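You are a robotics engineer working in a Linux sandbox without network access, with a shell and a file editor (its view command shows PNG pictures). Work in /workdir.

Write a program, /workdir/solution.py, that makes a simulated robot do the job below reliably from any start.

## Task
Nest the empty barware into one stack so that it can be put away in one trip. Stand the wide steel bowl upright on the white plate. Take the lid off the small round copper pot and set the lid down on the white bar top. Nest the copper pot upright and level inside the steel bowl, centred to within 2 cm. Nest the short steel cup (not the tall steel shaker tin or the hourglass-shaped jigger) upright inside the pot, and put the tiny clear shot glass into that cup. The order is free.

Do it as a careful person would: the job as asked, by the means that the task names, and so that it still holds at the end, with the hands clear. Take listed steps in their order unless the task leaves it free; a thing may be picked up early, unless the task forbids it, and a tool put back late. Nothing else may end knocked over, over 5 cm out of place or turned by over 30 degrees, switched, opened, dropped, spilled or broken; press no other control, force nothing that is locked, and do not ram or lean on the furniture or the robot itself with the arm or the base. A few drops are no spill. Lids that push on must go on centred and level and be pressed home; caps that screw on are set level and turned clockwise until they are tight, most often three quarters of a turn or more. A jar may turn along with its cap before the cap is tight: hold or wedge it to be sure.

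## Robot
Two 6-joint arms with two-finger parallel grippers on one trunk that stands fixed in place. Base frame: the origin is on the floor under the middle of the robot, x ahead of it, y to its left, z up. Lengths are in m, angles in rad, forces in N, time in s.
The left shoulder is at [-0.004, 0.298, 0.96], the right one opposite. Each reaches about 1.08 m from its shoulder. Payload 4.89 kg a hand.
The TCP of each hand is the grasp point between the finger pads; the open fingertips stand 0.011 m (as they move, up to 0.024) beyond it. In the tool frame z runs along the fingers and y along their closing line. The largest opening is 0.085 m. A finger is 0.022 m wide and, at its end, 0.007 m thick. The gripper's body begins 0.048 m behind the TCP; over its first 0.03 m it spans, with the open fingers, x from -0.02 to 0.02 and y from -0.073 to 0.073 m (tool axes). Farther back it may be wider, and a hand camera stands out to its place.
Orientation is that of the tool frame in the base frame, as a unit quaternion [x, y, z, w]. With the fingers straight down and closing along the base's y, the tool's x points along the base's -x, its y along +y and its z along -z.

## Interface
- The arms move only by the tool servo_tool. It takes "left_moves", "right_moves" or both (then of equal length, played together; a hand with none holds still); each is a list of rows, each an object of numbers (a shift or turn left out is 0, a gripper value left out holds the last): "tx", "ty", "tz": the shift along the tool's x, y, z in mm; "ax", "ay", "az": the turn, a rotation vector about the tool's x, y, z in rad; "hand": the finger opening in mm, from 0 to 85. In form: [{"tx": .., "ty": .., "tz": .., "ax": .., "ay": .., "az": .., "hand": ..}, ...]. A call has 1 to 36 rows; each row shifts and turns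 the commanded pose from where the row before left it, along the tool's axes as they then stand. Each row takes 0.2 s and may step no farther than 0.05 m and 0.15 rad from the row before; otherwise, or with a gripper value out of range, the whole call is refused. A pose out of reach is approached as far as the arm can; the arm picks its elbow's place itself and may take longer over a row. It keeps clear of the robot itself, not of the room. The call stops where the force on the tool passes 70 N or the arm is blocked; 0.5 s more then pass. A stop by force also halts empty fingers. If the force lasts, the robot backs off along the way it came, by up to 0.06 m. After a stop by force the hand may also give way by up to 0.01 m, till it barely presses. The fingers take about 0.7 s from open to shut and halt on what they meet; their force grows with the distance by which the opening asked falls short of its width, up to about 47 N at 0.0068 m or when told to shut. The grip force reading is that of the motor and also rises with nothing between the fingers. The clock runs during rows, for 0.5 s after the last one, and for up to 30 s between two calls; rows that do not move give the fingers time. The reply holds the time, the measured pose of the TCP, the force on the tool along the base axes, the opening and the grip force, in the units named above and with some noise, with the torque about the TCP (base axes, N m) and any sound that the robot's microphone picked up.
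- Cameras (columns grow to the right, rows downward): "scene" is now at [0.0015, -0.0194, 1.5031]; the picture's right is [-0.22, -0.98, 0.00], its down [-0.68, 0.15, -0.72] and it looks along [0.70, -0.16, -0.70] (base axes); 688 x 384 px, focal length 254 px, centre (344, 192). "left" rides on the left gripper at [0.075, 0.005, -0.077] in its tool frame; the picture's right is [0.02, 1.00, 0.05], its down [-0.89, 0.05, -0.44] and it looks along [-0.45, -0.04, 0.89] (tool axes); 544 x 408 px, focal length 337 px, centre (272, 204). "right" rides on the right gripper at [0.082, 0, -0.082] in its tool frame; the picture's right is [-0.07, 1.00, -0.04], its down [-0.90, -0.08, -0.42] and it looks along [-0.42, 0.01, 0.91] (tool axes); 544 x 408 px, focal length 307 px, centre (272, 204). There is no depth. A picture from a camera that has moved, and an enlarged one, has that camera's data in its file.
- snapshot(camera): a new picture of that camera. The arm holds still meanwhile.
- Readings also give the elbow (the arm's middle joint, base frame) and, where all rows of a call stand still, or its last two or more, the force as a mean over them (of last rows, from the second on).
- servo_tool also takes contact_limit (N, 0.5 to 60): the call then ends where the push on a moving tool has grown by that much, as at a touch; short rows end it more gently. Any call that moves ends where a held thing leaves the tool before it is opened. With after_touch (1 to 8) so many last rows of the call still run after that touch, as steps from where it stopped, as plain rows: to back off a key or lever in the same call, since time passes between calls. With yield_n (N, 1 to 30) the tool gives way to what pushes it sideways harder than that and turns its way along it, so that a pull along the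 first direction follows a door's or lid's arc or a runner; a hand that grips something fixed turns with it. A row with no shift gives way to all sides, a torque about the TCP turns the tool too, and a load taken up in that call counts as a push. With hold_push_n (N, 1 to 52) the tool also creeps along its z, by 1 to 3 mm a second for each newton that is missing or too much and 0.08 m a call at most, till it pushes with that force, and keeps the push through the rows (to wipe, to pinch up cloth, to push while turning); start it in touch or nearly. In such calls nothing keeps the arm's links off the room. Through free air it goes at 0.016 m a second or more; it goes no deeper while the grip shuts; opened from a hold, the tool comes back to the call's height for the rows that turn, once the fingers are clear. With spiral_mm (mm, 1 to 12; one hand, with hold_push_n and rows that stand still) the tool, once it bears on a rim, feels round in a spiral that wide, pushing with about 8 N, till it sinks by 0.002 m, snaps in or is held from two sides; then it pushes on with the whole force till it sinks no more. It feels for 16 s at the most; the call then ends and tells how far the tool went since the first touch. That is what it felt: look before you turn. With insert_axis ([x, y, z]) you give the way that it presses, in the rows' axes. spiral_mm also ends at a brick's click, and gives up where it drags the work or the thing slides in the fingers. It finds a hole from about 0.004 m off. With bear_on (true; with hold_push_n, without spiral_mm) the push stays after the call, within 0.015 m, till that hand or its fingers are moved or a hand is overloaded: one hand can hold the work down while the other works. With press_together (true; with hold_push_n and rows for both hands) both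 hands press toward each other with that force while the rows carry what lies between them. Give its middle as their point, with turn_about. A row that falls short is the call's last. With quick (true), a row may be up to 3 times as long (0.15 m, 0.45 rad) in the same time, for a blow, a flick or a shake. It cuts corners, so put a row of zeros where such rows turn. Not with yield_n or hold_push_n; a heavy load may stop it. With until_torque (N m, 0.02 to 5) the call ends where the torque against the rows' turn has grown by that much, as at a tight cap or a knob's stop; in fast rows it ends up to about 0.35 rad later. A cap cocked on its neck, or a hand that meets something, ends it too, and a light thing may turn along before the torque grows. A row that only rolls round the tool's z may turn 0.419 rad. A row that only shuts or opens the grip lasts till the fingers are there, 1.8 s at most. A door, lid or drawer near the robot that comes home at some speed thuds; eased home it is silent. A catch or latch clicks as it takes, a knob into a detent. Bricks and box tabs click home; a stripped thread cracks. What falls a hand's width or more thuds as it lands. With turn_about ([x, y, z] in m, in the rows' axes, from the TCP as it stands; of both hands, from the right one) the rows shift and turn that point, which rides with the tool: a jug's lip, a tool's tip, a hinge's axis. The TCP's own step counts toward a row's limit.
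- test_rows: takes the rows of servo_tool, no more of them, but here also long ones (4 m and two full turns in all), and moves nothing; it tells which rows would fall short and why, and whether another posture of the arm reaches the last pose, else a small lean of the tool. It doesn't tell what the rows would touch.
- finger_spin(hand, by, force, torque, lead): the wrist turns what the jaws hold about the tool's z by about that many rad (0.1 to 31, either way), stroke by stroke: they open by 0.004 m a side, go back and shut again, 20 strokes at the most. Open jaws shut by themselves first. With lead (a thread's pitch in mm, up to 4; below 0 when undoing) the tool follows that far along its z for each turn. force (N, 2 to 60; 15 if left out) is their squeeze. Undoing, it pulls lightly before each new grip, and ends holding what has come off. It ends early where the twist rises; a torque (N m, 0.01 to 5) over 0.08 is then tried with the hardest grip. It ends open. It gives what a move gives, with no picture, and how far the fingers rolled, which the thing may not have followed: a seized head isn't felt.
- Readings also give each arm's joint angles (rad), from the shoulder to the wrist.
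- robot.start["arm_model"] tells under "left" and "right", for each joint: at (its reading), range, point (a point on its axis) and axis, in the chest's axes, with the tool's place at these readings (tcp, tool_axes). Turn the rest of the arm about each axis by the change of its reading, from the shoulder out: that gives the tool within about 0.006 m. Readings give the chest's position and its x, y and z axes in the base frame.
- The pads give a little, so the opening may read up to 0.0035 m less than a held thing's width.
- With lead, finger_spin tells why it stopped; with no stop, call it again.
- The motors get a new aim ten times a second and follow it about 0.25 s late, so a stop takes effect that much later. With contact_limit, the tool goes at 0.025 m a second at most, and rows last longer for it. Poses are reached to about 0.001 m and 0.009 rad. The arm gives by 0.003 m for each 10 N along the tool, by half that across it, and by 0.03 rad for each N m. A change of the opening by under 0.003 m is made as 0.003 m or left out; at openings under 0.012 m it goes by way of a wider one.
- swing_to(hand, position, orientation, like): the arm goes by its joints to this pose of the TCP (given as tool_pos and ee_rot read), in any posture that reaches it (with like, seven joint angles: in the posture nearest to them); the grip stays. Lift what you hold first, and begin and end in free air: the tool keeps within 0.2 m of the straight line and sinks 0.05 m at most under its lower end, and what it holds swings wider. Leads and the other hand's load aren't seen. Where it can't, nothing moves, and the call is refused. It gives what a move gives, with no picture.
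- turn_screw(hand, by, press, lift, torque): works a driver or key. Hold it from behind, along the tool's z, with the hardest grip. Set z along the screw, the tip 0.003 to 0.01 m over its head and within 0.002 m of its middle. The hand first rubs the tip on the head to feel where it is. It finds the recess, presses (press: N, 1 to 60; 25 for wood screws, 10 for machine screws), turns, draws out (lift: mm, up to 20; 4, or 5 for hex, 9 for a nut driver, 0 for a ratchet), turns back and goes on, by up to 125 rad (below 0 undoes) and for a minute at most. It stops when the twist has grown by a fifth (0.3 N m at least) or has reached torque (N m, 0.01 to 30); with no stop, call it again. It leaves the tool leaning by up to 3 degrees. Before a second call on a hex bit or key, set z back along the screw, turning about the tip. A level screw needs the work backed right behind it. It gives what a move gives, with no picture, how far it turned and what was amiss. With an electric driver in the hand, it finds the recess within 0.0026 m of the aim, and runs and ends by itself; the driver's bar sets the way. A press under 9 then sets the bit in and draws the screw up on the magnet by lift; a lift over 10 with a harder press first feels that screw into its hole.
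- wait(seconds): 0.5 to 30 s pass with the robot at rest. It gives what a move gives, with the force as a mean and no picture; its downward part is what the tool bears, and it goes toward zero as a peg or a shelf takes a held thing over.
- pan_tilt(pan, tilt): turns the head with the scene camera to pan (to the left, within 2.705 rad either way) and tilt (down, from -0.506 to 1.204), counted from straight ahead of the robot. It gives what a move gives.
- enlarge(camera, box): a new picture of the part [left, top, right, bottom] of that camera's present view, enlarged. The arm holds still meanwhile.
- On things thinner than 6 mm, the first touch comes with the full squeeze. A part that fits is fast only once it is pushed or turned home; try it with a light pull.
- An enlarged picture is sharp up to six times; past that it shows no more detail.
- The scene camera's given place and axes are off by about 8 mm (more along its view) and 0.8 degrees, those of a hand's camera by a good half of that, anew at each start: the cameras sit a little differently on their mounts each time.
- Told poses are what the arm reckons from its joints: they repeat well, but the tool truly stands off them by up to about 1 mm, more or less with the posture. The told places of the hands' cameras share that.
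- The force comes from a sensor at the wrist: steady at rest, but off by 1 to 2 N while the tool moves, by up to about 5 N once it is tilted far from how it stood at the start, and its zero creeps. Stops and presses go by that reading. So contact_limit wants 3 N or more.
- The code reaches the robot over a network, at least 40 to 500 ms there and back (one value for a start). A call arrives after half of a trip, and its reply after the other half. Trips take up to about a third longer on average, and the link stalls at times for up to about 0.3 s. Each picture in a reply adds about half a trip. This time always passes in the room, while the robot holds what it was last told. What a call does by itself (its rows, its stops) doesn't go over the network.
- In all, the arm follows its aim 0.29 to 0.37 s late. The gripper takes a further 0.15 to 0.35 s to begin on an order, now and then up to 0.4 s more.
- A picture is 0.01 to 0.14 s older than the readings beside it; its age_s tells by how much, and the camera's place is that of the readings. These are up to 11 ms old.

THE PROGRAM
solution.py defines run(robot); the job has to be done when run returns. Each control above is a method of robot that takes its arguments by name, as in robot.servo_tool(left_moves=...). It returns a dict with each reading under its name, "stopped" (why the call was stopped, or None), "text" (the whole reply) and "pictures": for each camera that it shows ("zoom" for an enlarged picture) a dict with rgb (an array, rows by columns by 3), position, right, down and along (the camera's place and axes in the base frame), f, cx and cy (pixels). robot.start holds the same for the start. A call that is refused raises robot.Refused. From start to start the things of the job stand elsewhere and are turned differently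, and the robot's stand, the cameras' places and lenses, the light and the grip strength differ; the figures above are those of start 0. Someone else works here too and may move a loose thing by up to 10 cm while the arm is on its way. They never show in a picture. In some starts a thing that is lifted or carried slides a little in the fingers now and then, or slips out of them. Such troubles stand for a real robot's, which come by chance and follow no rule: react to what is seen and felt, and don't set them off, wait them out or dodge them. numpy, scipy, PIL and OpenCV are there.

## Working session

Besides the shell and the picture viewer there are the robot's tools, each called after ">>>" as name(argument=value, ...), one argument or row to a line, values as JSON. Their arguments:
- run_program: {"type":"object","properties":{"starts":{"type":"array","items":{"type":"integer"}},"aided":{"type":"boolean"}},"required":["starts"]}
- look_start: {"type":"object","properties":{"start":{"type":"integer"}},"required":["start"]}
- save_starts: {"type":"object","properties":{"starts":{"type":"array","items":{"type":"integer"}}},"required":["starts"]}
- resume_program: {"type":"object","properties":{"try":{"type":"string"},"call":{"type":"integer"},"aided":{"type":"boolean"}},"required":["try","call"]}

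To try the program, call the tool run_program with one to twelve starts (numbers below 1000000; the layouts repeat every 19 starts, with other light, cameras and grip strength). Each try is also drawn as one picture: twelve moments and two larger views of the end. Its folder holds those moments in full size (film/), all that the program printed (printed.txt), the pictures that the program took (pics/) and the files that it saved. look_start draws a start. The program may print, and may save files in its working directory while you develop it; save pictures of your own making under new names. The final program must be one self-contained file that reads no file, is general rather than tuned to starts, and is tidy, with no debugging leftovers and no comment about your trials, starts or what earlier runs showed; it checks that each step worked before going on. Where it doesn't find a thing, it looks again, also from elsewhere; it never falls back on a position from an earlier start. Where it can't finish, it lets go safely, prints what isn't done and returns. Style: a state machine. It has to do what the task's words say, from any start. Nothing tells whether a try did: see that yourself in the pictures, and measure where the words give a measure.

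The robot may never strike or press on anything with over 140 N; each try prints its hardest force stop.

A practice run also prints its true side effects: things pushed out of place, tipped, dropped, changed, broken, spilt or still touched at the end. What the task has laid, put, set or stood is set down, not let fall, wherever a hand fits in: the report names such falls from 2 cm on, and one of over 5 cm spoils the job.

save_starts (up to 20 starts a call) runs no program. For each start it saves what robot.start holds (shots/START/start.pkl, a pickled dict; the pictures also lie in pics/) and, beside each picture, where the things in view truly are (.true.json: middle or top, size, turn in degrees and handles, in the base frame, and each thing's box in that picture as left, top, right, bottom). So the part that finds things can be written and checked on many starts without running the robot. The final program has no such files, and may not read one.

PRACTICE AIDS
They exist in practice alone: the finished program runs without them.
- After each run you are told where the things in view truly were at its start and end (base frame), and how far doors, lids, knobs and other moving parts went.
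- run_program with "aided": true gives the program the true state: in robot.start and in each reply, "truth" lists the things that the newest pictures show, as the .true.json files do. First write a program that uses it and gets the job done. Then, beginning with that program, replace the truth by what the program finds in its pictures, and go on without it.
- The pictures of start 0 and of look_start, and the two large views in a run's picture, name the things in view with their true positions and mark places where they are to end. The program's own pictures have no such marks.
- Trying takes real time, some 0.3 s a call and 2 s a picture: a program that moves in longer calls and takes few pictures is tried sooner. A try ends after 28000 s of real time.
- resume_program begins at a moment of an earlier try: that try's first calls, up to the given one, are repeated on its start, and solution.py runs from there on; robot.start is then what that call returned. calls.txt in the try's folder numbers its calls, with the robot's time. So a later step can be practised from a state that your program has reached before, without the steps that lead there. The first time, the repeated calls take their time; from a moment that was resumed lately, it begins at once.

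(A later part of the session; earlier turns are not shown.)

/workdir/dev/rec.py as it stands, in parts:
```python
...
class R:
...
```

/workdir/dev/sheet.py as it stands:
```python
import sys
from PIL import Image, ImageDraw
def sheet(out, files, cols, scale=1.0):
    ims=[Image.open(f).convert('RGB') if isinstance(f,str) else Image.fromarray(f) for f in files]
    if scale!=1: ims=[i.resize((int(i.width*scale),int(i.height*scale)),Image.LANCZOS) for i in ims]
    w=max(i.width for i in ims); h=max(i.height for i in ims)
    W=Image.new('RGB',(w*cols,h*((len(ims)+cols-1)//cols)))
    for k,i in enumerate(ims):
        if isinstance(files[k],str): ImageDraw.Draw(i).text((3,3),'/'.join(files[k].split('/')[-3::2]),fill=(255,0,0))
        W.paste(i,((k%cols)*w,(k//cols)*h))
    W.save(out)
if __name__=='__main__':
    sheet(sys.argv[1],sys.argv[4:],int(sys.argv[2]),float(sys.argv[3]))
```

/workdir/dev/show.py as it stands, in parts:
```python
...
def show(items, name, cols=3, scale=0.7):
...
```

>>> run_program(
  starts=[300,301,302,303,304,305,306,307,308,309,310,311],
)

```text
start 300: the program ran to its end; ended at 172 s after 124 calls; force stops 0; side effects: none; picture: runs/022_start300/film.png
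truly, at the start (base frame, m): steel ice bowl middle [0.918, -0.405, 0.952], turned -61.0 degrees; side plate middle [0.808, 0.019, 0.916], turned -87.0 degrees; copper lid middle [0.727, 0.369, 0.989], turned 134.0 degrees; white bar top top [0.972, -0.128, 0.906], turned -91.0 degrees; copper pot middle [0.727, 0.369, 0.942], turned 134.0 degrees; steel julep cup middle [0.673, -0.158, 0.96], turned 89.0 degrees; shot glass middle [0.896, 0.151, 0.936], turned -120.0 degrees; malt whiskey bottle middle [0.679, -0.322, 1.026], turned 89.0 degrees
truly, at the end (base frame, m): steel ice bowl middle [0.808, 0.019, 0.958], turned -45.0 degrees; side plate middle [0.808, 0.019, 0.916], turned -87.0 degrees; copper lid middle [0.75, 0.55, 0.922], turned 134.0 degrees; white bar top top [0.972, -0.128, 0.906], turned -91.0 degrees; copper pot middle [0.808, 0.018, 0.953], turned 131.0 degrees; ice bowl top [0.808, 0.019, 0.917], turned -45.0 degrees; steel julep cup middle [0.805, 0.016, 0.975], turned 119.0 degrees; copper pot top [0.808, 0.018, 0.921], turned 131.0 degrees; shot glass middle [0.797, 0.015, 0.955], turned -84.0 degrees; malt whiskey bottle stopper middle [0.679, -0.322, 1.146], turned 89.0 degrees
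The barware is nested.

start 301: the program ran to its end; ended at 175 s after 125 calls; force stops 0; side effects: none; picture: runs/022_start301/film.png
truly, at the start (base frame, m): steel ice bowl middle [0.656, -0.44, 0.954], turned 60.0 degrees; side plate middle [0.79, -0.023, 0.919], turned -88.0 degrees; copper lid middle [0.777, 0.362, 0.991], turned 98.0 degrees; white bar top top [0.945, -0.154, 0.909], turned -92.0 degrees; copper pot middle [0.777, 0.362, 0.945], turned 98.0 degrees; steel julep cup middle [0.719, -0.184, 0.963], turned -39.0 degrees; shot glass middle [0.658, 0.057, 0.939], turned -175.0 degrees
truly, at the end (base frame, m): steel ice bowl middle [0.789, -0.024, 0.96], turned 102.0 degrees; side plate middle [0.789, -0.024, 0.919], turned -87.0 degrees; copper lid middle [0.749, 0.549, 0.924], turned 98.0 degrees; white bar top top [0.945, -0.154, 0.909], turned -92.0 degrees; copper pot middle [0.789, -0.022, 0.955], turned 98.0 degrees; ice bowl top [0.789, -0.024, 0.919], turned 102.0 degrees; steel julep cup middle [0.788, -0.022, 0.977], turned -41.0 degrees; copper pot top [0.789, -0.022, 0.923], turned 98.0 degrees; shot glass middle [0.781, -0.017, 0.957], turned -153.0 degrees; rested tequila bottle stopper middle [0.847, -0.311, 1.23], turned 92.0 degrees
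The barware is nested.

start 302: the program ran to its end; ended at 175 s after 126 calls; force stops 0; side effects: none; picture: runs/022_start302/film.png
truly, at the start (base frame, m): steel ice bowl middle [0.811, -0.453, 0.935], turned 85.0 degrees; side plate middle [0.77, -0.05, 0.9], turned 179.0 degrees; copper lid middle [0.8, 0.313, 0.973], turned -104.0 degrees; white bar top top [0.96, -0.189, 0.89], turned -94.0 degrees; copper pot middle [0.8, 0.313, 0.926], turned -104.0 degrees; steel julep cup middle [0.651, -0.345, 0.944], turned 174.0 degrees; shot glass middle [0.757, 0.187, 0.92], turned -115.0 degrees
truly, at the end (base frame, m): steel ice bowl middle [0.77, -0.05, 0.942], turned 131.0 degrees; side plate middle [0.77, -0.05, 0.9], turned 179.0 degrees; copper lid middle [0.87, 0.129, 0.906], turned -119.0 degrees; white bar top top [0.96, -0.189, 0.89], turned -94.0 degrees; copper pot middle [0.771, -0.05, 0.937], turned -104.0 degrees; ice bowl top [0.77, -0.05, 0.901], turned 131.0 degrees; steel julep cup middle [0.77, -0.045, 0.959], turned -174.0 degrees; copper pot top [0.771, -0.05, 0.905], turned -104.0 degrees; shot glass middle [0.771, -0.039, 0.939], turned -115.0 degrees
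The barware is nested.

start 303: the program ran to its end; ended at 185 s after 125 calls; force stops 0; side effects: none; picture: runs/022_start303/film.png
truly, at the start (base frame, m): steel ice bowl middle [0.944, -0.283, 0.949], turned -96.0 degrees; side plate middle [0.699, 0.097, 0.914], turned 14.0 degrees; copper lid middle [0.65, 0.323, 0.986], turned -19.0 degrees; white bar top top [0.889, 0.001, 0.904], turned -83.0 degrees; copper pot middle [0.65, 0.323, 0.94], turned -19.0 degrees; steel julep cup middle [0.667, -0.132, 0.958], turned -25.0 degrees; shot glass middle [0.676, 0.441, 0.934], turned 93.0 degrees; black rum bottle cap middle [0.746, 0.592, 1.149], turned 145.0 degrees
truly, at the end (base frame, m): steel ice bowl middle [0.699, 0.094, 0.957], turned -100.0 degrees; side plate middle [0.699, 0.097, 0.914], turned 14.0 degrees; copper lid middle [0.568, 0.52, 0.919], turned -4.0 degrees; white bar top top [0.889, 0.001, 0.904], turned -83.0 degrees; copper pot middle [0.7, 0.096, 0.952], turned -34.0 degrees; ice bowl top [0.699, 0.093, 0.916], turned -100.0 degrees; steel julep cup middle [0.7, 0.097, 0.974], turned -12.0 degrees; copper pot top [0.7, 0.095, 0.92], turned -34.0 degrees; shot glass middle [0.697, 0.088, 0.954], turned 89.0 degrees; black rum bottle cap middle [0.746, 0.592, 1.149], turned 145.0 degrees
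The barware is nested.

start 304: the program ran to its end; ended at 166 s after 127 calls; force stops 0; side effects: none; picture: runs/022_start304/film.png
truly, at the start (base frame, m): steel ice bowl middle [0.764, -0.332, 0.944], turned 94.0 degrees; side plate middle [0.743, -0.055, 0.908], turned -87.0 degrees; copper lid middle [0.798, 0.171, 0.981], turned -32.0 degrees; white bar top top [0.875, -0.206, 0.898], turned -96.0 degrees; copper pot middle [0.798, 0.171, 0.934], turned -32.0 degrees; ice bowl top [0.764, -0.332, 0.902], turned 94.0 degrees; steel julep cup middle [0.571, -0.267, 0.952], turned -45.0 degrees; shot glass middle [0.621, 0.084, 0.928], turned 25.0 degrees; orange curacao bottle cap middle [0.635, 0.236, 1.14], turned 164.0 degrees; orange curacao bottle middle [0.635, 0.236, 1.022], turned 164.0 degrees
truly, at the end (base frame, m): steel ice bowl middle [0.746, -0.052, 0.952], turned 173.0 degrees; side plate middle [0.742, -0.054, 0.908], turned -89.0 degrees; copper lid middle [0.869, -0.26, 0.914], turned -62.0 degrees; white bar top top [0.875, -0.206, 0.898], turned -96.0 degrees; copper pot middle [0.75, -0.053, 0.947], turned -21.0 degrees; ice bowl top [0.748, -0.051, 0.911], turned 173.0 degrees; steel julep cup middle [0.746, -0.054, 0.969], turned -40.0 degrees; copper pot top [0.751, -0.052, 0.915], turned -21.0 degrees; shot glass middle [0.746, -0.057, 0.949], turned 53.0 degrees; orange curacao bottle cap middle [0.635, 0.236, 1.14], turned 164.0 degrees; walnut amaro bottle cap middle [0.746, -0.54, 1.19], turned -169.0 degrees
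The barware is nested.

start 305: the program ran to its end; ended at 238 s after 146 calls; force stops 0; side effects: none; picture: runs/022_start305/film.png
truly, at the start (base frame, m): steel ice bowl middle [0.632, -0.372, 0.942], turned 7.0 degrees; side plate middle [0.801, -0.06, 0.907], turned -149.0 degrees; copper lid middle [0.799, 0.286, 0.98], turned -69.0 degrees; white bar top top [0.925, -0.18, 0.897], turned -93.0 degrees; copper pot middle [0.799, 0.286, 0.933], turned -69.0 degrees; ice bowl top [0.632, -0.372, 0.901], turned 7.0 degrees; steel julep cup middle [0.611, -0.081, 0.951], turned -6.0 degrees; shot glass middle [0.661, 0.266, 0.927], turned -89.0 degrees; coffee liqueur bottle stopper middle [0.681, 0.125, 1.128], turned -53.0 degrees; coffee liqueur bottle middle [0.681, 0.125, 1.013], turned -53.0 degrees
truly, at the end (base frame, m): steel ice bowl middle [0.801, -0.06, 0.949], turned 22.0 degrees; side plate middle [0.801, -0.06, 0.907], turned -149.0 degrees; copper lid middle [0.87, 0.46, 0.913], turned -54.0 degrees; white bar top top [0.925, -0.18, 0.897], turned -93.0 degrees; copper pot middle [0.801, -0.063, 0.943], turned -86.0 degrees; steel julep cup middle [0.8, -0.063, 0.965], turned -24.0 degrees; shot glass middle [0.8, -0.053, 0.945], turned -113.0 degrees; coffee liqueur bottle stopper middle [0.681, 0.125, 1.128], turned -53.0 degrees
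The barware is nested.

start 306: the program ran to its end; ended at 198 s after 145 calls; force stops 0; side effects: none; picture: runs/022_start306/film.png
truly, at the start (base frame, m): steel ice bowl middle [0.827, -0.412, 0.943], turned 119.0 degrees; side plate middle [0.615, 0.041, 0.908], turned 92.0 degrees; copper lid middle [0.694, 0.425, 0.98], turned -13.0 degrees; white bar top top [0.892, -0.089, 0.898], turned -93.0 degrees; copper pot middle [0.694, 0.425, 0.934], turned -13.0 degrees; steel julep cup middle [0.565, -0.261, 0.952], turned -108.0 degrees; shot glass middle [0.58, 0.244, 0.928], turned 27.0 degrees; orange curacao bottle cap middle [0.82, 0.14, 1.14], turned 110.0 degrees
truly, at the end (base frame, m): steel ice bowl middle [0.616, 0.042, 0.95], turned 149.0 degrees; side plate middle [0.616, 0.042, 0.908], turned 93.0 degrees; copper lid middle [0.719, 0.609, 0.913], turned 2.0 degrees; white bar top top [0.892, -0.089, 0.898], turned -93.0 degrees; copper pot middle [0.618, 0.043, 0.944], turned -43.0 degrees; ice bowl top [0.616, 0.042, 0.908], turned 149.0 degrees; steel julep cup middle [0.62, 0.049, 0.966], turned -93.0 degrees; copper pot top [0.618, 0.043, 0.912], turned -43.0 degrees; shot glass middle [0.621, 0.056, 0.946], turned 13.0 degrees
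The steel bowl slipped from the fingers.
The barware is nested.

start 307: the program ran to its end; ended at 167 s after 125 calls; force stops 0; side effects: none; picture: runs/022_start307/film.png
truly, at the start (base frame, m): steel ice bowl middle [0.924, -0.304, 0.936], turned -63.0 degrees; side plate middle [0.78, 0.1, 0.901], turned 160.0 degrees; copper lid middle [0.864, 0.36, 0.974], turned 91.0 degrees; white bar top top [0.967, -0.057, 0.891], turned -90.0 degrees; copper pot middle [0.864, 0.36, 0.927], turned 91.0 degrees; steel julep cup middle [0.712, -0.129, 0.945], turned -36.0 degrees; shot glass middle [0.68, 0.259, 0.921], turned 31.0 degrees
truly, at the end (base frame, m): steel ice bowl middle [0.78, 0.101, 0.943], turned -29.0 degrees; side plate middle [0.78, 0.101, 0.901], turned 160.0 degrees; copper lid middle [0.78, 0.52, 0.907], turned 76.0 degrees; white bar top top [0.967, -0.057, 0.891], turned -90.0 degrees; copper pot middle [0.782, 0.102, 0.938], turned 76.0 degrees; ice bowl top [0.78, 0.101, 0.902], turned -29.0 degrees; steel julep cup middle [0.781, 0.102, 0.96], turned -50.0 degrees; copper pot top [0.782, 0.102, 0.906], turned 76.0 degrees; shot glass middle [0.784, 0.109, 0.94], turned 12.0 degrees; mint amaro bottle cap middle [0.783, -0.511, 1.168], turned 159.0 degrees
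The barware is nested.

start 308: the program ran to its end; ended at 542 s after 308 calls; force stops 0; side effects: shot glass was dropped, not set down; picture: runs/022_start308/film.png
truly, at the start (base frame, m): steel ice bowl middle [1.013, -0.421, 0.952], turned -112.0 degrees; side plate middle [0.821, -0.032, 0.917], turned -86.0 degrees; copper lid middle [0.713, 0.319, 0.99], turned 150.0 degrees; white bar top top [0.967, -0.149, 0.907], turned -91.0 degrees; copper pot middle [0.713, 0.319, 0.943], turned 150.0 degrees; steel julep cup middle [0.651, -0.252, 0.961], turned 56.0 degrees; shot glass middle [0.889, 0.206, 0.937], turned -62.0 degrees
truly, at the end (base frame, m): steel ice bowl middle [0.821, -0.032, 0.959], turned -132.0 degrees; side plate middle [0.821, -0.032, 0.917], turned -85.0 degrees; copper lid middle [0.721, 0.16, 0.923], turned 134.0 degrees; white bar top top [0.967, -0.149, 0.907], turned -91.0 degrees; copper pot middle [0.827, -0.029, 0.954], turned 117.0 degrees; steel julep cup middle [0.824, -0.023, 0.976], turned 19.0 degrees; shot glass middle [0.822, -0.021, 1.011], turned -114.0 degrees
Not done: put the shot glass into the cup

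start 309: the program ran to its end; ended at 180 s after 126 calls; force stops 0; side effects: none; picture: runs/022_start309/film.png
truly, at the start (base frame, m): steel ice bowl middle [0.808, -0.289, 0.953], turned 84.0 degrees; side plate middle [0.737, -0.022, 0.917], turned -75.0 degrees; copper lid middle [0.878, 0.296, 0.99], turned 174.0 degrees; white bar top top [0.892, -0.147, 0.907], turned -94.0 degrees; copper pot middle [0.878, 0.296, 0.943], turned 174.0 degrees; steel julep cup middle [0.619, -0.176, 0.961], turned 68.0 degrees; shot glass middle [0.741, 0.299, 0.937], turned -37.0 degrees; dry vermouth bottle cap middle [0.588, -0.447, 1.162], turned -118.0 degrees
truly, at the end (base frame, m): steel ice bowl middle [0.738, -0.022, 0.959], turned 97.0 degrees; side plate middle [0.738, -0.022, 0.917], turned -75.0 degrees; copper lid middle [0.808, 0.459, 0.923], turned -156.0 degrees; white bar top top [0.892, -0.147, 0.907], turned -94.0 degrees; copper pot middle [0.739, -0.023, 0.954], turned 129.0 degrees; ice bowl top [0.737, -0.022, 0.918], turned 97.0 degrees; steel julep cup middle [0.741, -0.021, 0.976], turned 81.0 degrees; copper pot top [0.739, -0.023, 0.922], turned 129.0 degrees; shot glass middle [0.743, -0.012, 0.956], turned -54.0 degrees; dry vermouth bottle cap middle [0.588, -0.447, 1.162], turned -118.0 degrees; dry vermouth bottle middle [0.588, -0.447, 1.04], turned -118.0 degrees
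The barware is nested.

start 310: the program ran to its end; ended at 488 s after 268 calls; force stops 0; side effects: none; picture: runs/022_start310/film.png
truly, at the start (base frame, m): steel ice bowl middle [0.796, -0.282, 0.954], turned -89.0 degrees; side plate middle [0.736, 0.081, 0.918], turned 153.0 degrees; copper lid middle [0.633, 0.375, 0.991], turned -132.0 degrees; white bar top top [0.885, -0.138, 0.908], turned -92.0 degrees; copper pot middle [0.633, 0.375, 0.944], turned -132.0 degrees; steel julep cup middle [0.609, -0.238, 0.962], turned 120.0 degrees; shot glass middle [0.819, 0.262, 0.938], turned 164.0 degrees
truly, at the end (base frame, m): steel ice bowl middle [0.738, 0.08, 0.96], turned -61.0 degrees; side plate middle [0.738, 0.08, 0.918], turned 154.0 degrees; copper lid middle [0.66, 0.55, 0.924], turned -102.0 degrees; white bar top top [0.885, -0.138, 0.908], turned -92.0 degrees; copper pot middle [0.74, 0.079, 0.955], turned -144.0 degrees; steel julep cup middle [0.74, 0.078, 0.977], turned 122.0 degrees; shot glass middle [0.766, 0.309, 0.93], turned -158.0 degrees
The shot glass slipped from the fingers.
Not done: put the shot glass into the cup

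start 311: the program ran to its end; ended at 194 s after 128 calls; force stops 0; side effects: none; picture: runs/022_start311/film.png
truly, at the start (base frame, m): steel ice bowl middle [0.962, -0.27, 0.949], turned -77.0 degrees; side plate middle [0.821, 0.124, 0.913], turned 14.0 degrees; copper lid middle [0.764, 0.448, 0.986], turned 138.0 degrees; white bar top top [0.976, 0.014, 0.903], turned -86.0 degrees; copper pot middle [0.764, 0.448, 0.939], turned 138.0 degrees; steel julep cup middle [0.685, -0.14, 0.957], turned -4.0 degrees; shot glass middle [0.649, 0.12, 0.933], turned -13.0 degrees
truly, at the end (base frame, m): steel ice bowl middle [0.824, 0.124, 0.957], turned -63.0 degrees; side plate middle [0.822, 0.123, 0.913], turned 14.0 degrees; copper lid middle [0.87, 0.611, 0.919], turned -56.0 degrees; white bar top top [0.976, 0.014, 0.903], turned -86.0 degrees; copper pot middle [0.824, 0.126, 0.952], turned 112.0 degrees; ice bowl top [0.825, 0.125, 0.916], turned -63.0 degrees; steel julep cup middle [0.82, 0.125, 0.973], turned 9.0 degrees; copper pot top [0.825, 0.127, 0.92], turned 112.0 degrees; shot glass middle [0.815, 0.117, 0.953], turned -14.0 degrees; rested tequila bottle stopper middle [0.637, 0.599, 1.225], turned -114.0 degrees
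The barware is nested.
```

```bash
cd /workdir; cd dev; python3 sm.py 022; for s in 308; do echo == $s; grep -A200 "CHOOSE.*shot glass" ../runs/022_start$s/log.txt | cut -c1-170 | head -90; done
```

```text
300 e0.0 | bowl r | lid l | pot l | cup l | glass l low17.0
301 e0.0 | bowl r | lid l grasp(w12.7,z-3.8) | pot l | cup r | glass r low15.1
302 e0.0 | bowl r weak:bowlv16=0.39 | lid l c5.3 | pot l | cup r cup~5.2 | glass l low17.8 cup~5.1
303 e0.0 | bowl r bowl~5.9 | lid l c4.6 | pot l | cup l | glass l low19.5 weak:potv70=0.38
304 e0.0 | bowl r bowl~5.5 | lid r c21.9 | pot r c19.8 pot~6.9 | cup r cup~65.0 | cup r cup~5.4 | glass r low16.7
305 e0.0 | bowl r bowl~75.0 | bowl r | lid l grasp(w12.8,z-4.4) | pot>aside l c18.5 | pot r pot~7.0 | cup r | glass r low19.5 weak:potv82=0.39
306 e0.0 | bowl r SLIP5 SEARCH(0) ev1.62 | bowl r low8.2 | lid l | pot l | cup r | glass l low17.3 weak:potv81=0.37 cup~5.8
307 e0.0 | bowl r | lid l grasp(w12.3,z-3.7) low-4.1 | pot l | cup l low9.2 | glass l low14.2
308 e0.0 | bowl r bowl~5.7 | lid l grasp(w12.9,z-4.0) low-3.6 | pot l pot~None SEARCH(0) ev1.95 | pot l | cup r | glass l low16.4 ! heard: thud glass~None SEARCH(71) ev0.65 | glass>aside r c22.7 weak:glassv83=0.35 grasp(w72.5,z28.9) reach3 glass~None SEARCH-fail(70) SEARCH(71) ev0.63 | glass>aside r c35.2 weak:glassv115=0.31 grasp(w72.5,z30.2) reach3 weak:glassv118=0.32 | glass>aside r c33.1 weak:glassv121=0.39 grasp(w72.5,z28.9) reach3 weak:glassv124=0.25 | glass>aside r c32.8 weak:glassv127=0.36 grasp(w69.7,z28.8) reach3 glass~None SEARCH-fail(68) SEARCH(72) ev0.63 | glass>aside r c38.4 weak:glassv159=0.31 grasp(w72.5,z29.6) reach3 weak:glassv162=0.25 | glass>aside r c35.2 weak:glassv165=0.34 grasp(w72.5,z29.3) reach3 weak:glassv168=0.29 | glass>aside r c34.1 grasp(w72.5,z33.3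) reach3 | glass>aside r c24.5 grasp(w72.5,z32.6) reach3 | glass>aside r c29.0 307 t537 GIVE_UP
309 e0.0 | bowl r | lid l c4.7 | pot l | cup r | glass l low17.2
310 e0.0 | bowl r bowl~87.1 | bowl r | lid l | pot l | cup r | glass l SLIP5 SEARCH-fail(0) SEARCH-fail(0) SEARCH-fail(0) SEARCH-fail(0) SEARCH-fail(0) 267 t460 GIVE_UP
311 e0.0 | bowl r bowl~5.2 | lid l c7.1 | pot l | cup l | glass l low16.4
== 308
111 t150 CHOOSE c0.5 shot glass left spins [0.5 0.8] lean 0.00 goal [0.819 -0.032 0.989] into steel cup
111 t150 APPROACH
113 t159 AIM
     locate shot glass v66 0.5 s1.00 r1.00 l1.00 at [0.887 0.205 0.940] tilt 0
116 t159 GRASP w 5.9 off [0.7 0.1 0.8]
121 t164 CARRY w 5.9 off [-4.8 2.4 130.2] held at [0.824 -0.039 1.091] tilt 5
122 t168 ALIGN
     locate steel cup v72 1.5 s0.96 r0.99 l0.99 at [0.820 -0.035 0.980] tilt 3
125 t168 LOWER w 5.9 off [0.6 0.3 16.4] held at [0.826 -0.040 0.975] tilt 0
126 t174 RELEASE
128 t178 VERIFY
     ! heard: thud
     locate shot glass v75 None s0.20 r0.27 l0.44 at [0.818 -0.033 0.958] tilt 0
132 t182 SEARCH cpu23 v78 -> CHOOSE at [0.822 -0.023 1.015] tilt 71
     stray 0.67 0.68 0.31 0.43 0.80 = 0.65
140 t199 CHOOSE c22.7 shot glass right spins [0.0 1.6] lean 0.87 goal [0.870 -0.230 0.971] into None
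140 t199 APPROACH
142 t232 AIM
     locate shot glass v83 1.8 s0.41 r0.84 l0.51 at [0.823 -0.022 1.014] tilt 70
145 t232 GRASP w 72.5 off [2.5 -4.8 28.9]
146 t236 RELEASE
     ! right hand out of reach, approached as far as the arm can: row 1 (row 1: joint 3 at its end (1 is at the shoulder); short by 0.015 m and 0.0 rad)
148 t238 VERIFY
     locate shot glass v86 None s0.30 r0.73 l0.47 at [0.823 -0.022 1.014] tilt 70
151 t238 SEARCH cpu22 v89 -> SWEEP at [0.823 -0.022 1.014] tilt 70
160 t259 SWEEP
186 t311 SEARCH cpu22 v110 -> CHOOSE at [0.825 -0.020 1.014] tilt 71
     stray 0.71 0.68 0.37 0.74 0.44 = 0.63
194 t326 CHOOSE c35.2 shot glass right spins [0.0 1.6] lean 0.87 goal [0.930 -0.200 0.971] into None
194 t326 APPROACH
195 t352 AIM
     locate shot glass v115 1.8 s0.41 r0.81 l0.49 at [0.825 -0.019 1.014] tilt 69
198 t352 GRASP w 72.5 off [3.0 -5.2 30.2]
199 t356 RELEASE
     ! right hand out of reach, approached as far as the arm can: row 2 (row 2: joint 3 at its end (1 is at the shoulder); short by 0.019 m and 0.0 rad)
201 t358 VERIFY
     locate shot glass v118 1.1 s0.39 r0.82 l0.48 at [0.824 -0.020 1.013] tilt 69
204 t358 CHOOSE c33.1 shot glass right spins [0.0 1.6] lean 0.87 goal [0.930 -0.200 0.971] into None
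204 t358 APPROACH
205 t362 AIM
     locate shot glass v121 2.3 s0.46 r0.89 l0.46 at [0.823 -0.019 1.014] tilt 68
208 t362 GRASP w 72.5 off [2.6 -4.9 28.9]
209 t366 RELEASE
     ! right hand out of reach, approached as far as the arm can: row 1 (row 1: joint 3 at its end (1 is at the shoulder); short by 0.017 m and 0.0 rad)
211 t368 VERIFY
     locate shot glass v124 3.6 s0.36 r0.75 l0.48 at [0.824 -0.022 1.015] tilt 70
214 t368 CHOOSE c32.8 shot glass right spins [0.0 1.6] lean 0.87 goal [0.930 -0.200 0.971] into None
214 t368 APPROACH
215 t372 AIM
     locate shot glass v127 2.7 s0.45 r0.86 l0.49 at [0.823 -0.021 1.014] tilt 68
218 t372 GRASP w 69.7 off [3.5 -5.9 28.8]
219 t376 RELEASE
     ! right hand out of reach, approached as far as the arm can: row 1 (row 1: joint 3 at its end (1 is at the shoulder); short by 0.01 m and 0.0 rad)
221 t379 VERIFY
     locate shot glass v130 None s0.38 r0.69 l0.47 at [0.823 -0.021 1.014] tilt 68
224 t379 SEARCH cpu23 v133 -> SWEEP at [0.823 -0.021 1.014] tilt 68
233 t400 SWEEP
259 t454 SEARCH cpu21 v154 -> CHOOSE at [0.823 -0.020 1.015] tilt 72
     stray 0.65 0.67 0.37 0.81 0.42 = 0.63
267 t469 CHOOSE c38.4 shot glass right spins [0.0 1.6] lean 0.87 goal [0.930 -0.200 0.971] into None
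267 t469 APPROACH
268 t494 AIM
     locate shot glass v159 2.8 s0.42 r0.80 l0.51 at [0.823 -0.020 1.014] tilt 69
271 t494 GRASP w 72.5 off [2.3 -5.7 29.6]
272 t498 RELEASE
     ! right hand out of reach, approached as far as the arm can: row 1 (row 1: joint 3 at its end (1 is at the shoulder); short by 0.006 m and 0.0 rad)
274 t502 VERIFY
     locate shot glass v162 1.7 s0.33 r0.75 l0.48 at [0.823 -0.020 1.013] tilt 71
277 t502 CHOOSE c35.2 shot glass right spins [0.0 1.6] lean 0.87 goal [0.930 -0.200 0.971] into None
277 t502 APPROACH
278 t506 AIM
     locate shot glass v165 2.3 s0.42 r0.82 l0.52 at [0.822 -0.020 1.014] tilt 68
281 t506 GRASP w 72.5 off [2.3 -5.9 29.3]
282 t510 RELEASE
     ! right hand out of reach, approached as far as the arm can: row 2 (row 2: joint 3 at its end (1 is at the shoulder); short by 0.019 m and 0.0 rad)
284 t512 VERIFY
     locate shot glass v168 0.8 s0.40 r0.79 l0.49 at [0.822 -0.020 1.013] tilt 69
287 t512 CHOOSE c34.1 shot glass right spins [0.0 0.0] lean 0.68 goal [0.930 -0.200 0.971] into None
287 t512 APPROACH
288 t521 AIM
     locate shot glass v171 1.6 s0.36 r0.91 l0.53 at [0.823 -0.020 1.013] tilt 69
291 t521 GRASP w 72.5 off [7.3 -12.9 33.3]
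292 t524 RELEASE
     ! right hand out of reach, approached as far as the arm can: row 1 (row 1: joint 3 at its end (1 is at the shoulder); short by 0.018 m and 0.0 rad)
294 t527 VERIFY
     locate shot glass v174 1.2 s0.39 r0.92 l0.54 at [0.823 -0.020 1.013] tilt 69
297 t527 CHOOSE c24.5 shot glass right spins [0.0 0.0] lean 0.68 goal [0.930 -0.200 0.971] into None
297 t527 APPROACH
298 t531 AIM
     locate shot glass v177 1.1 s0.40 r0.91 l0.49 at [0.823 -0.020 1.013] tilt 69
```

View /workdir/runs/022_start308/film.png

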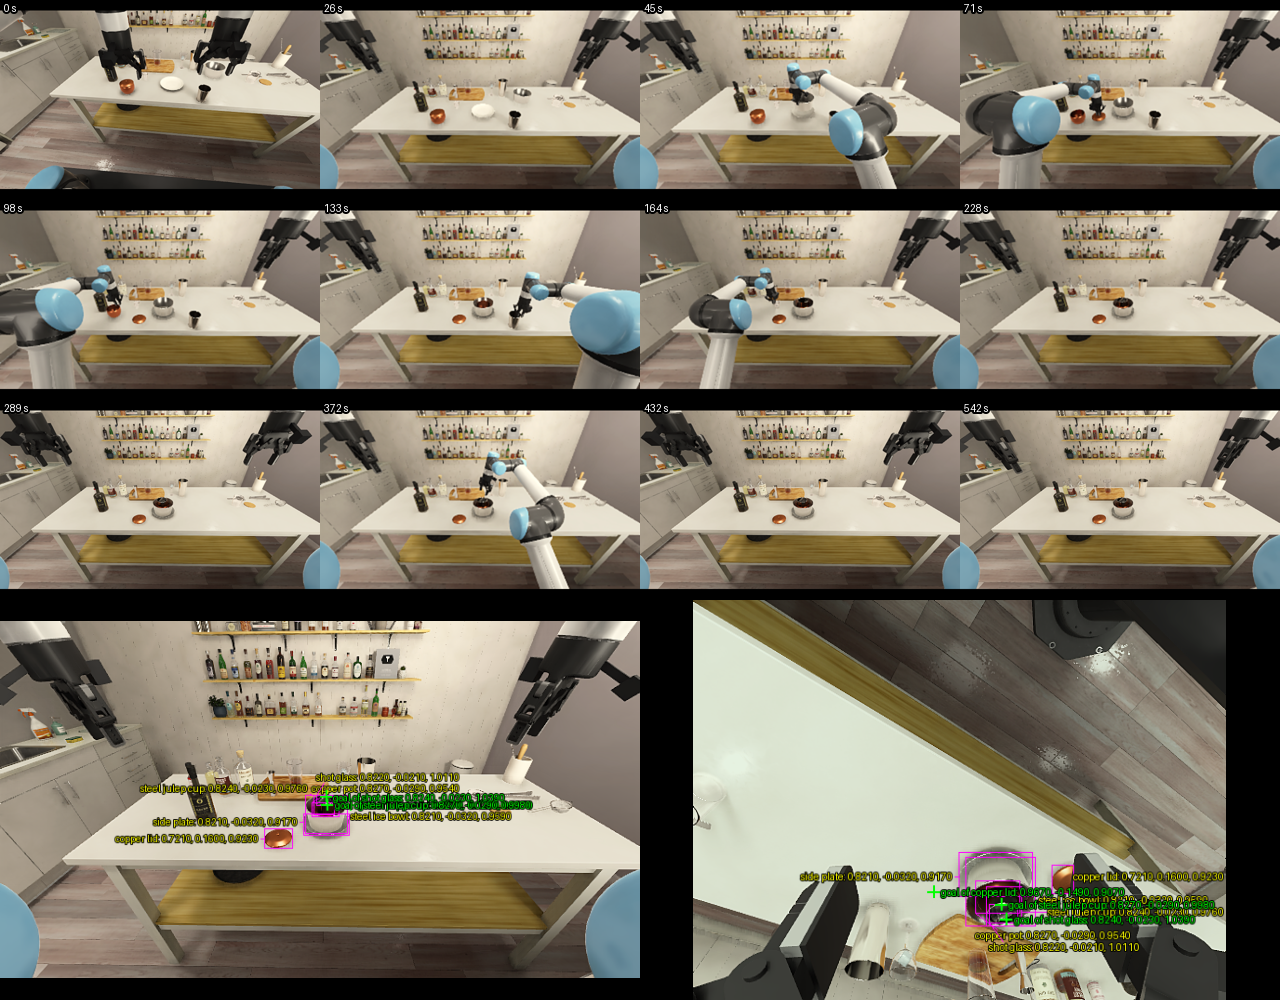

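```bash
cd /workdir && sed -n '122,131p' runs/022_start308/calls.txt | cut -c1-260; cd dev; grep -A200 "CHOOSE.*shot glass" ../runs/022_start310/log.txt | cut -c1-170 | head -40; cat show.py; grep -B3 -A8 "pot v.* None" ../runs/022_start308/log.txt | cut -c1-150
```

```text
122 167.5 s servo_tool
123 167.5 s enlarge
124 167.7 s enlarge
125 167.8 s snapshot
126 174.5 s servo_tool
127 175.8 s servo_tool
128 177.6 s servo_tool
129 181.7 s servo_tool
130 181.8 s enlarge
131 181.9 s enlarge
106 t143 CHOOSE c0.2 shot glass left spins [0.5 0.0] lean 0.00 goal [0.740 0.078 0.987] into steel cup
106 t143 APPROACH
108 t152 AIM
     locate shot glass v64 3.3 s0.98 r0.00 l1.00 at [0.816 0.261 0.939] tilt 0
112 t154 AIM
     locate shot glass v67 0.3 s0.99 r0.00 l1.00 at [0.816 0.261 0.939] tilt 0
115 t154 GRASP w 6.0 off [-0.7 -0.2 -0.5]
120 t160 CARRY
     ! stopped in row 5 (left hand): the held thing left the tool; the commanded pose is now the measured one
121 t162 SEARCH cpu25 v73 -> SWEEP at [0.790 0.194 0.939] tilt 0
129 t176 SWEEP
155 t233 SEARCH cpu23 v94 -> SWEEP at [0.790 0.194 0.939] tilt 0
163 t245 SWEEP
189 t300 SEARCH cpu24 v115 -> SWEEP at [0.790 0.194 0.939] tilt 0
197 t312 SWEEP
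223 t368 SEARCH cpu22 v136 -> SWEEP at [0.790 0.194 0.939] tilt 0
232 t386 SWEEP
258 t442 SEARCH cpu22 v157 -> SWEEP at [0.790 0.194 0.939] tilt 0
267 t460 GIVE_UP
from rec import *
from sheet import sheet
import sys
def show(items, name, cols=3, scale=0.7):
    ims=[]
    for run,ids in items:
        r=R(run)
        for i in ids:
            v=r.d['views'][i]; im=cv2.imdecode(v['pic']['rgb'],1).copy(); V=r.view(i)
            for n in name:
                p,_=V.project(np.array(v['truth'][NAMES[n]]['centre'])); cv2.circle(im,tuple(np.clip(p,-999,9999).astype(int).tolist()),3,(255,0,0),-1)
            im=cv2.resize(im,(544,int(544*im.shape[0]/im.shape[1])))
            cv2.putText(im,f'{run} {i}',(5,18),0,.6,(255,0,0),2); ims.append(im)
    sheet('../pics/a.png',ims,cols,scale)
59 t77 CHOOSE c0.6 copper pot left spins [0.0 0.0] lean 0.15 goal [0.820 -0.034 0.992] into steel bowl
59 t77 APPROACH
60 t82 AIM
     locate copper pot v34 None s0.36 r0.00 l0.20 at [0.712 0.319 0.946] tilt 0
63 t82 SEARCH v37 -> CHOOSE at [0.788 0.375 0.946] tilt 0
     stray 0.99 0.99 0.98 0.00 0.99 = 1.95
71 t94 CHOOSE c0.7 copper pot left spins [3.1 2.6] lean -0.15 goal [0.820 -0.034 0.992] into steel bowl
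71 t94 APPROACH
72 t98 AIM
     locate copper pot v42 0.6 s1.00 r0.00 l1.00 at [0.787 0.375 0.946] tilt 0
75 t98 GRASP w 4.8 off [0.8 -0.8 0.4]
80 t104 CARRY w 4.8 off [-1.6 2.1 132.4] held at [0.821 -0.033 1.088] tilt 5
```

```bash
cd /workdir/dev && python3 - <<'E'
from show import *
show([('022_start310',[73,74,75,76,77]),('022_start308',[76,77,78,79])],[],3,0.8)
r=R('022_start310')
for s in r.d['strays']: print(s)
E
cat > /workdir/solution.py <<'E'
def run(robot):
    def note(tag, r):
        p = robot.snapshot(camera='left')
        t = p.get('truth') or []
        t = t.get('things', []) if isinstance(t, dict) else t
        print(tag, r.get('left_tool_pos'), r.get('left_width'), r.get('left_contact_force'), r.get('left_gripper_force'), [(x['name'][:8], x['centre'], x['tilt']) for x in t if x['name'] in ('shot glass', 'steel julep cup')])
    note('start', robot.start)
    note('open', robot.servo_tool(left_moves=[{'hand': 14.26}, {}]))
    for i in range(4):
        note('up', robot.servo_tool(left_moves=[{'tz': -17}, {}]))
E
```

```text
('shot glass', [73, 74, 75, 76, 77], array([0.8, 0.2, 1. ]))
('shot glass', [94, 95, 96, 97, 98], array([0.8, 0.3, 1. ]))
('shot glass', [115, 116, 117, 118, 119], array([0.8, 0.3, 1. ]))
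('shot glass', [136, 137, 138, 139, 140], array([0.7, 0.1, 1. ]))
('shot glass', [157, 158, 159, 160, 161], array([0.7, 0.1, 1. ]))
```

View /workdir/pics/a.png

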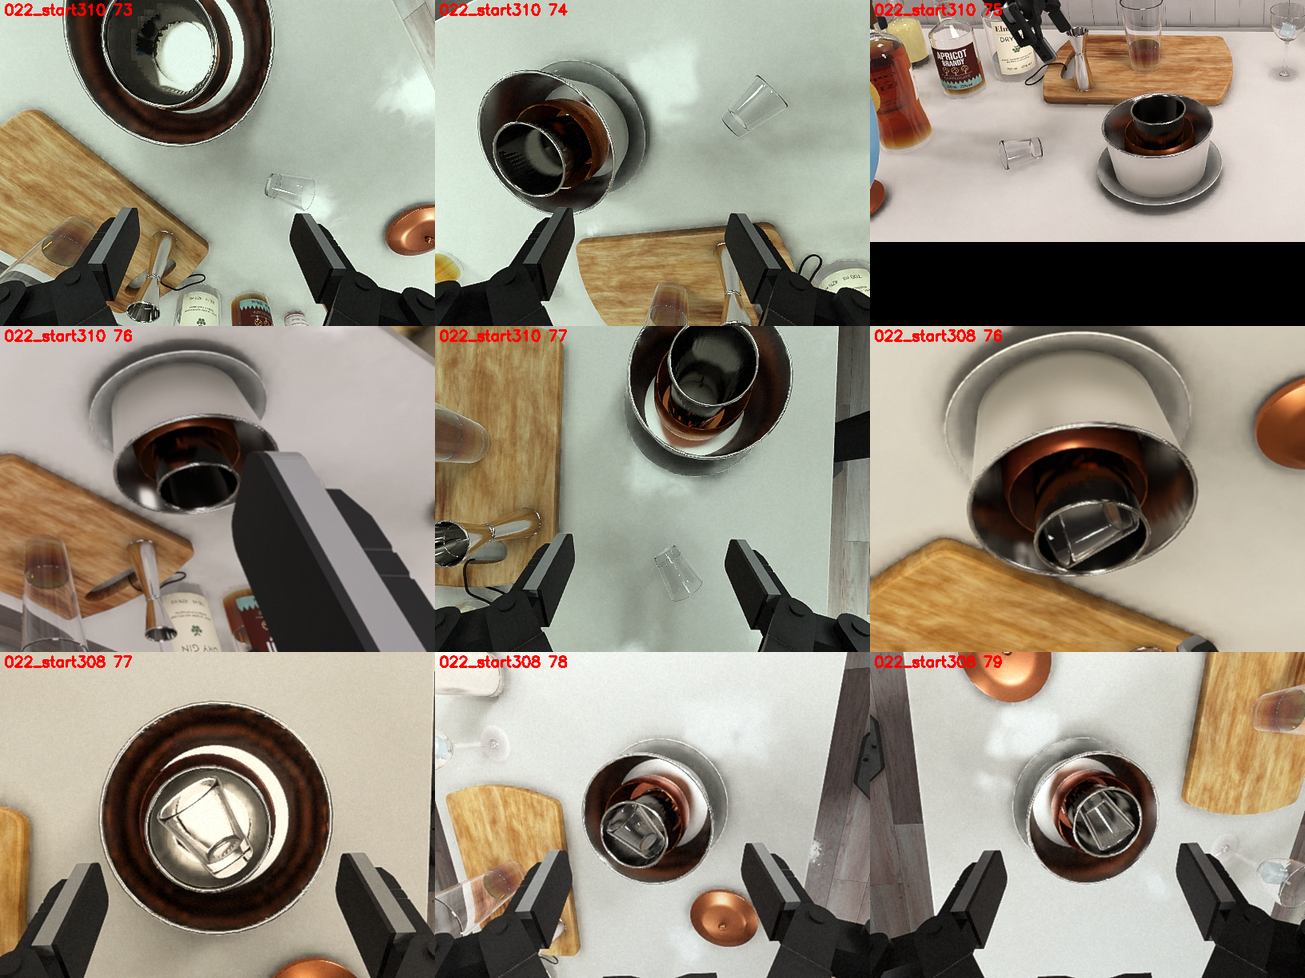

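>>> resume_program(
  try="022_start308",
  call=126,
  aided=true,
)

```text
start 308: the program ran to its end; ended at 181 s after 11 calls; force stops 0; side effects: shot glass is still touched; picture: runs/023_start308/film.png
truly, at the start (base frame, m): steel ice bowl middle [1.013, -0.421, 0.952], turned -112.0 degrees; side plate middle [0.821, -0.032, 0.917], turned -86.0 degrees; copper lid middle [0.713, 0.319, 0.99], turned 150.0 degrees; white bar top top [0.967, -0.149, 0.907], turned -91.0 degrees; copper pot middle [0.713, 0.319, 0.943], turned 150.0 degrees; steel julep cup middle [0.651, -0.252, 0.961], turned 56.0 degrees; shot glass middle [0.889, 0.206, 0.937], turned -62.0 degrees
truly, at the end (base frame, m): steel ice bowl middle [0.821, -0.036, 0.961], turned -130.0 degrees; side plate middle [0.821, -0.032, 0.917], turned -85.0 degrees; copper lid middle [0.721, 0.16, 0.923], turned 134.0 degrees; white bar top top [0.967, -0.149, 0.907], turned -91.0 degrees; copper pot middle [0.821, -0.035, 0.955], turned 120.0 degrees; ice bowl top [0.821, -0.037, 0.919], turned -130.0 degrees; steel julep cup middle [0.816, -0.034, 0.977], turned 24.0 degrees; copper pot top [0.822, -0.036, 0.923], turned 120.0 degrees; shot glass middle [0.816, -0.037, 1.034], turned -82.0 degrees; stemmed cocktail glass middle [1.132, -0.134, 0.981], turned -118.0 degrees; steel jigger middle [1.052, 0.233, 0.989], turned -91.0 degrees; mixing glass middle [1.132, 0.122, 0.999], turned -91.0 degrees; steel shaker tin middle [1.112, -0.244, 0.995], turned -78.0 degrees; wooden serving board middle [1.144, 0.134, 0.917], turned -91.0 degrees
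start [0.8105, -0.0246, 1.0173] 0.0059 [0.5, -0.2, 1.3] 51.9 [('steel ju', [0.821, -0.034, 0.977], 2), ('shot gla', [0.828, -0.04, 0.968], 3)]
open [0.8103, -0.0245, 1.0175] 0.0143 [0.5, -0.4, 0.8] 1.3 [('steel ju', [0.814, -0.037, 0.979], 5), ('shot gla', [0.821, -0.042, 0.968], 7)]
up [0.8096, -0.0235, 1.0334] 0.014 [0.1, -0.8, -1.5] 0.8 [('steel ju', [0.816, -0.034, 0.977], 2), ('shot gla', [0.82, -0.041, 0.984], 7)]
up [0.8081, -0.022, 1.0505] 0.014 [0.2, -0.7, -1.9] 0.6 [('steel ju', [0.816, -0.034, 0.977], 2), ('shot gla', [0.819, -0.04, 1.0], 7)]
up [0.8064, -0.0208, 1.0673] 0.014 [0.1, -0.6, -1.4] 0.8 [('steel ju', [0.816, -0.034, 0.977], 2), ('shot gla', [0.817, -0.038, 1.017], 7)]
up [0.805, -0.0192, 1.0844] 0.014 [0.4, -0.1, -1.7] 0.6 [('steel ju', [0.816, -0.034, 0.977], 2), ('shot gla', [0.815, -0.037, 1.034], 7)]
```

```bash
cd /workdir/dev && ls ../runs/023_start308/pics | head -20; python3 sheet.py ../pics/a.png 3 0.8 $(ls ../runs/023_start308/pics/*left.png | sed -n '1p;2p;6p')
cat > /workdir/solution.py <<'E'
import numpy as np
from scipy.spatial.transform import Rotation
def run(robot):
    def note(tag, r):
        p = robot.snapshot(camera='left')
        t = p.get('truth') or []
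        t = t.get('things', []) if isinstance(t, dict) else t
        print(tag, r.get('left_tool_pos'), r.get('left_width'), r.get('left_contact_force'), [v for k, v in r.items() if 'mean' in k and 'left' in k], [(x['name'][:8], x['centre'], x['tilt']) for x in t if x['name'] in ('shot glass', 'steel julep cup')])
    note('start', robot.start)
    y = Rotation.from_quat(robot.start['left_ee_rot']).as_matrix()[:, 1]
    s = float(np.sign(y @ [0.75, -0.66, 0])); print(y)
    last = 6
    for w in (12, 16, 20, 24, 28):
        r = robot.servo_tool(left_moves=[{'hand': w, 'ty': s * (w - last) / 2}, {}, {}]); last = w
        note('open', r)
    print([k for k in r if 'mean' in k])
    for i in range(2):
        note('up', robot.servo_tool(left_moves=[{'tz': -10}, {}, {}]))
E
```

```text
151_left.json
151_left.png
153_left.json
153_left.png
155_left.json
155_left.png
157_left.json
157_left.png
159_left.json
159_left.png
161_left.json
161_left.png
```

View /workdir/pics/a.png

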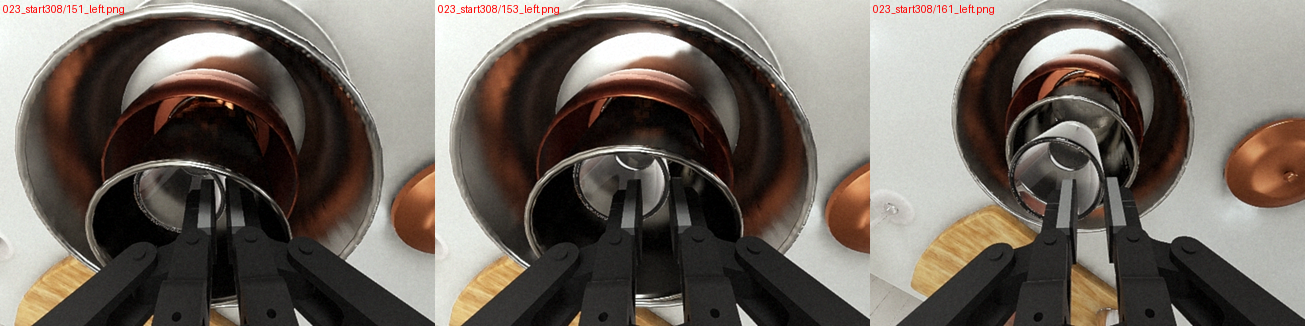

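>>> resume_program(
  try="022_start308",
  call=126,
  aided=true,
)

```text
start 308: the program ran to its end; ended at 185 s after 15 calls; force stops 0; side effects: the hand isn't clear of julep cup; picture: runs/024_start308/film.png
truly, at the start (base frame, m): steel ice bowl middle [1.013, -0.421, 0.952], turned -112.0 degrees; side plate middle [0.821, -0.032, 0.917], turned -86.0 degrees; copper lid middle [0.713, 0.319, 0.99], turned 150.0 degrees; white bar top top [0.967, -0.149, 0.907], turned -91.0 degrees; copper pot middle [0.713, 0.319, 0.943], turned 150.0 degrees; steel julep cup middle [0.651, -0.252, 0.961], turned 56.0 degrees; shot glass middle [0.889, 0.206, 0.937], turned -62.0 degrees
truly, at the end (base frame, m): steel ice bowl middle [0.821, -0.036, 0.961], turned -130.0 degrees; side plate middle [0.821, -0.032, 0.917], turned -85.0 degrees; copper lid middle [0.721, 0.16, 0.923], turned 134.0 degrees; white bar top top [0.967, -0.149, 0.907], turned -91.0 degrees; copper pot middle [0.821, -0.036, 0.955], turned 120.0 degrees; steel julep cup middle [0.815, -0.034, 0.977], turned 21.0 degrees; shot glass middle [0.816, -0.024, 0.957], turned -111.0 degrees; stemmed cocktail glass middle [1.132, -0.134, 0.981], turned -118.0 degrees; mixing glass middle [1.132, 0.122, 0.999], turned -91.0 degrees; steel jigger middle [1.052, 0.233, 0.989], turned -91.0 degrees; steel shaker tin middle [1.112, -0.244, 0.995], turned -78.0 degrees; wooden serving board middle [1.144, 0.134, 0.917], turned -91.0 degrees
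start [0.8105, -0.0246, 1.0173] 0.0059 [0.5, -0.2, 1.3] [] [('steel ju', [0.821, -0.034, 0.977], 2), ('shot gla', [0.828, -0.04, 0.968], 3)]
[-0.69954851  0.705458   -0.11384593]
open [0.8123, -0.0263, 1.0176] 0.0129 [0.3, 0.0, 1.3] [[0.09, 0.2, 0.98]] [('steel ju', [0.815, -0.039, 0.978], 3), ('shot gla', [0.824, -0.044, 0.968], 6)]
open [0.8142, -0.0281, 1.0176] 0.016 [-0.1, 0.4, 0.7] [[0.03, 0.47, 0.71]] [('steel ju', [0.816, -0.039, 0.978], 3), ('shot gla', [0.824, -0.045, 0.968], 7)]
open [0.8152, -0.0294, 1.018] 0.0196 [-0.4, -0.4, 0.0] [[-0.02, -0.13, 0.25]] [('steel ju', [0.817, -0.04, 0.979], 4), ('shot gla', [0.825, -0.047, 0.968], 8)]
open [0.817, -0.0308, 1.0186] 0.0235 [0.2, -0.4, 0.1] [[0.06, -0.48, 0.03]] [('steel ju', [0.815, -0.034, 0.977], 2), ('shot gla', [0.816, -0.024, 0.957], 2)]
open [0.8182, -0.0323, 1.0189] 0.0277 [0.2, -0.3, -0.2] [[0.09, -0.38, -0.11]] [('steel ju', [0.815, -0.034, 0.977], 2), ('shot gla', [0.816, -0.024, 0.957], 2)]
['left_mean force', 'right_mean force']
up [0.8172, -0.0318, 1.0287] 0.0277 [-0.2, -0.7, -0.2] [[-0.25, -0.61, -0.31]] [('steel ju', [0.815, -0.034, 0.977], 2), ('shot gla', [0.816, -0.024, 0.957], 2)]
up [0.8166, -0.0306, 1.0384] 0.0277 [0.2, -0.3, -0.7] [[0.1, -0.2, -0.39]] [('steel ju', [0.815, -0.034, 0.977], 2), ('shot gla', [0.816, -0.024, 0.957], 2)]
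```

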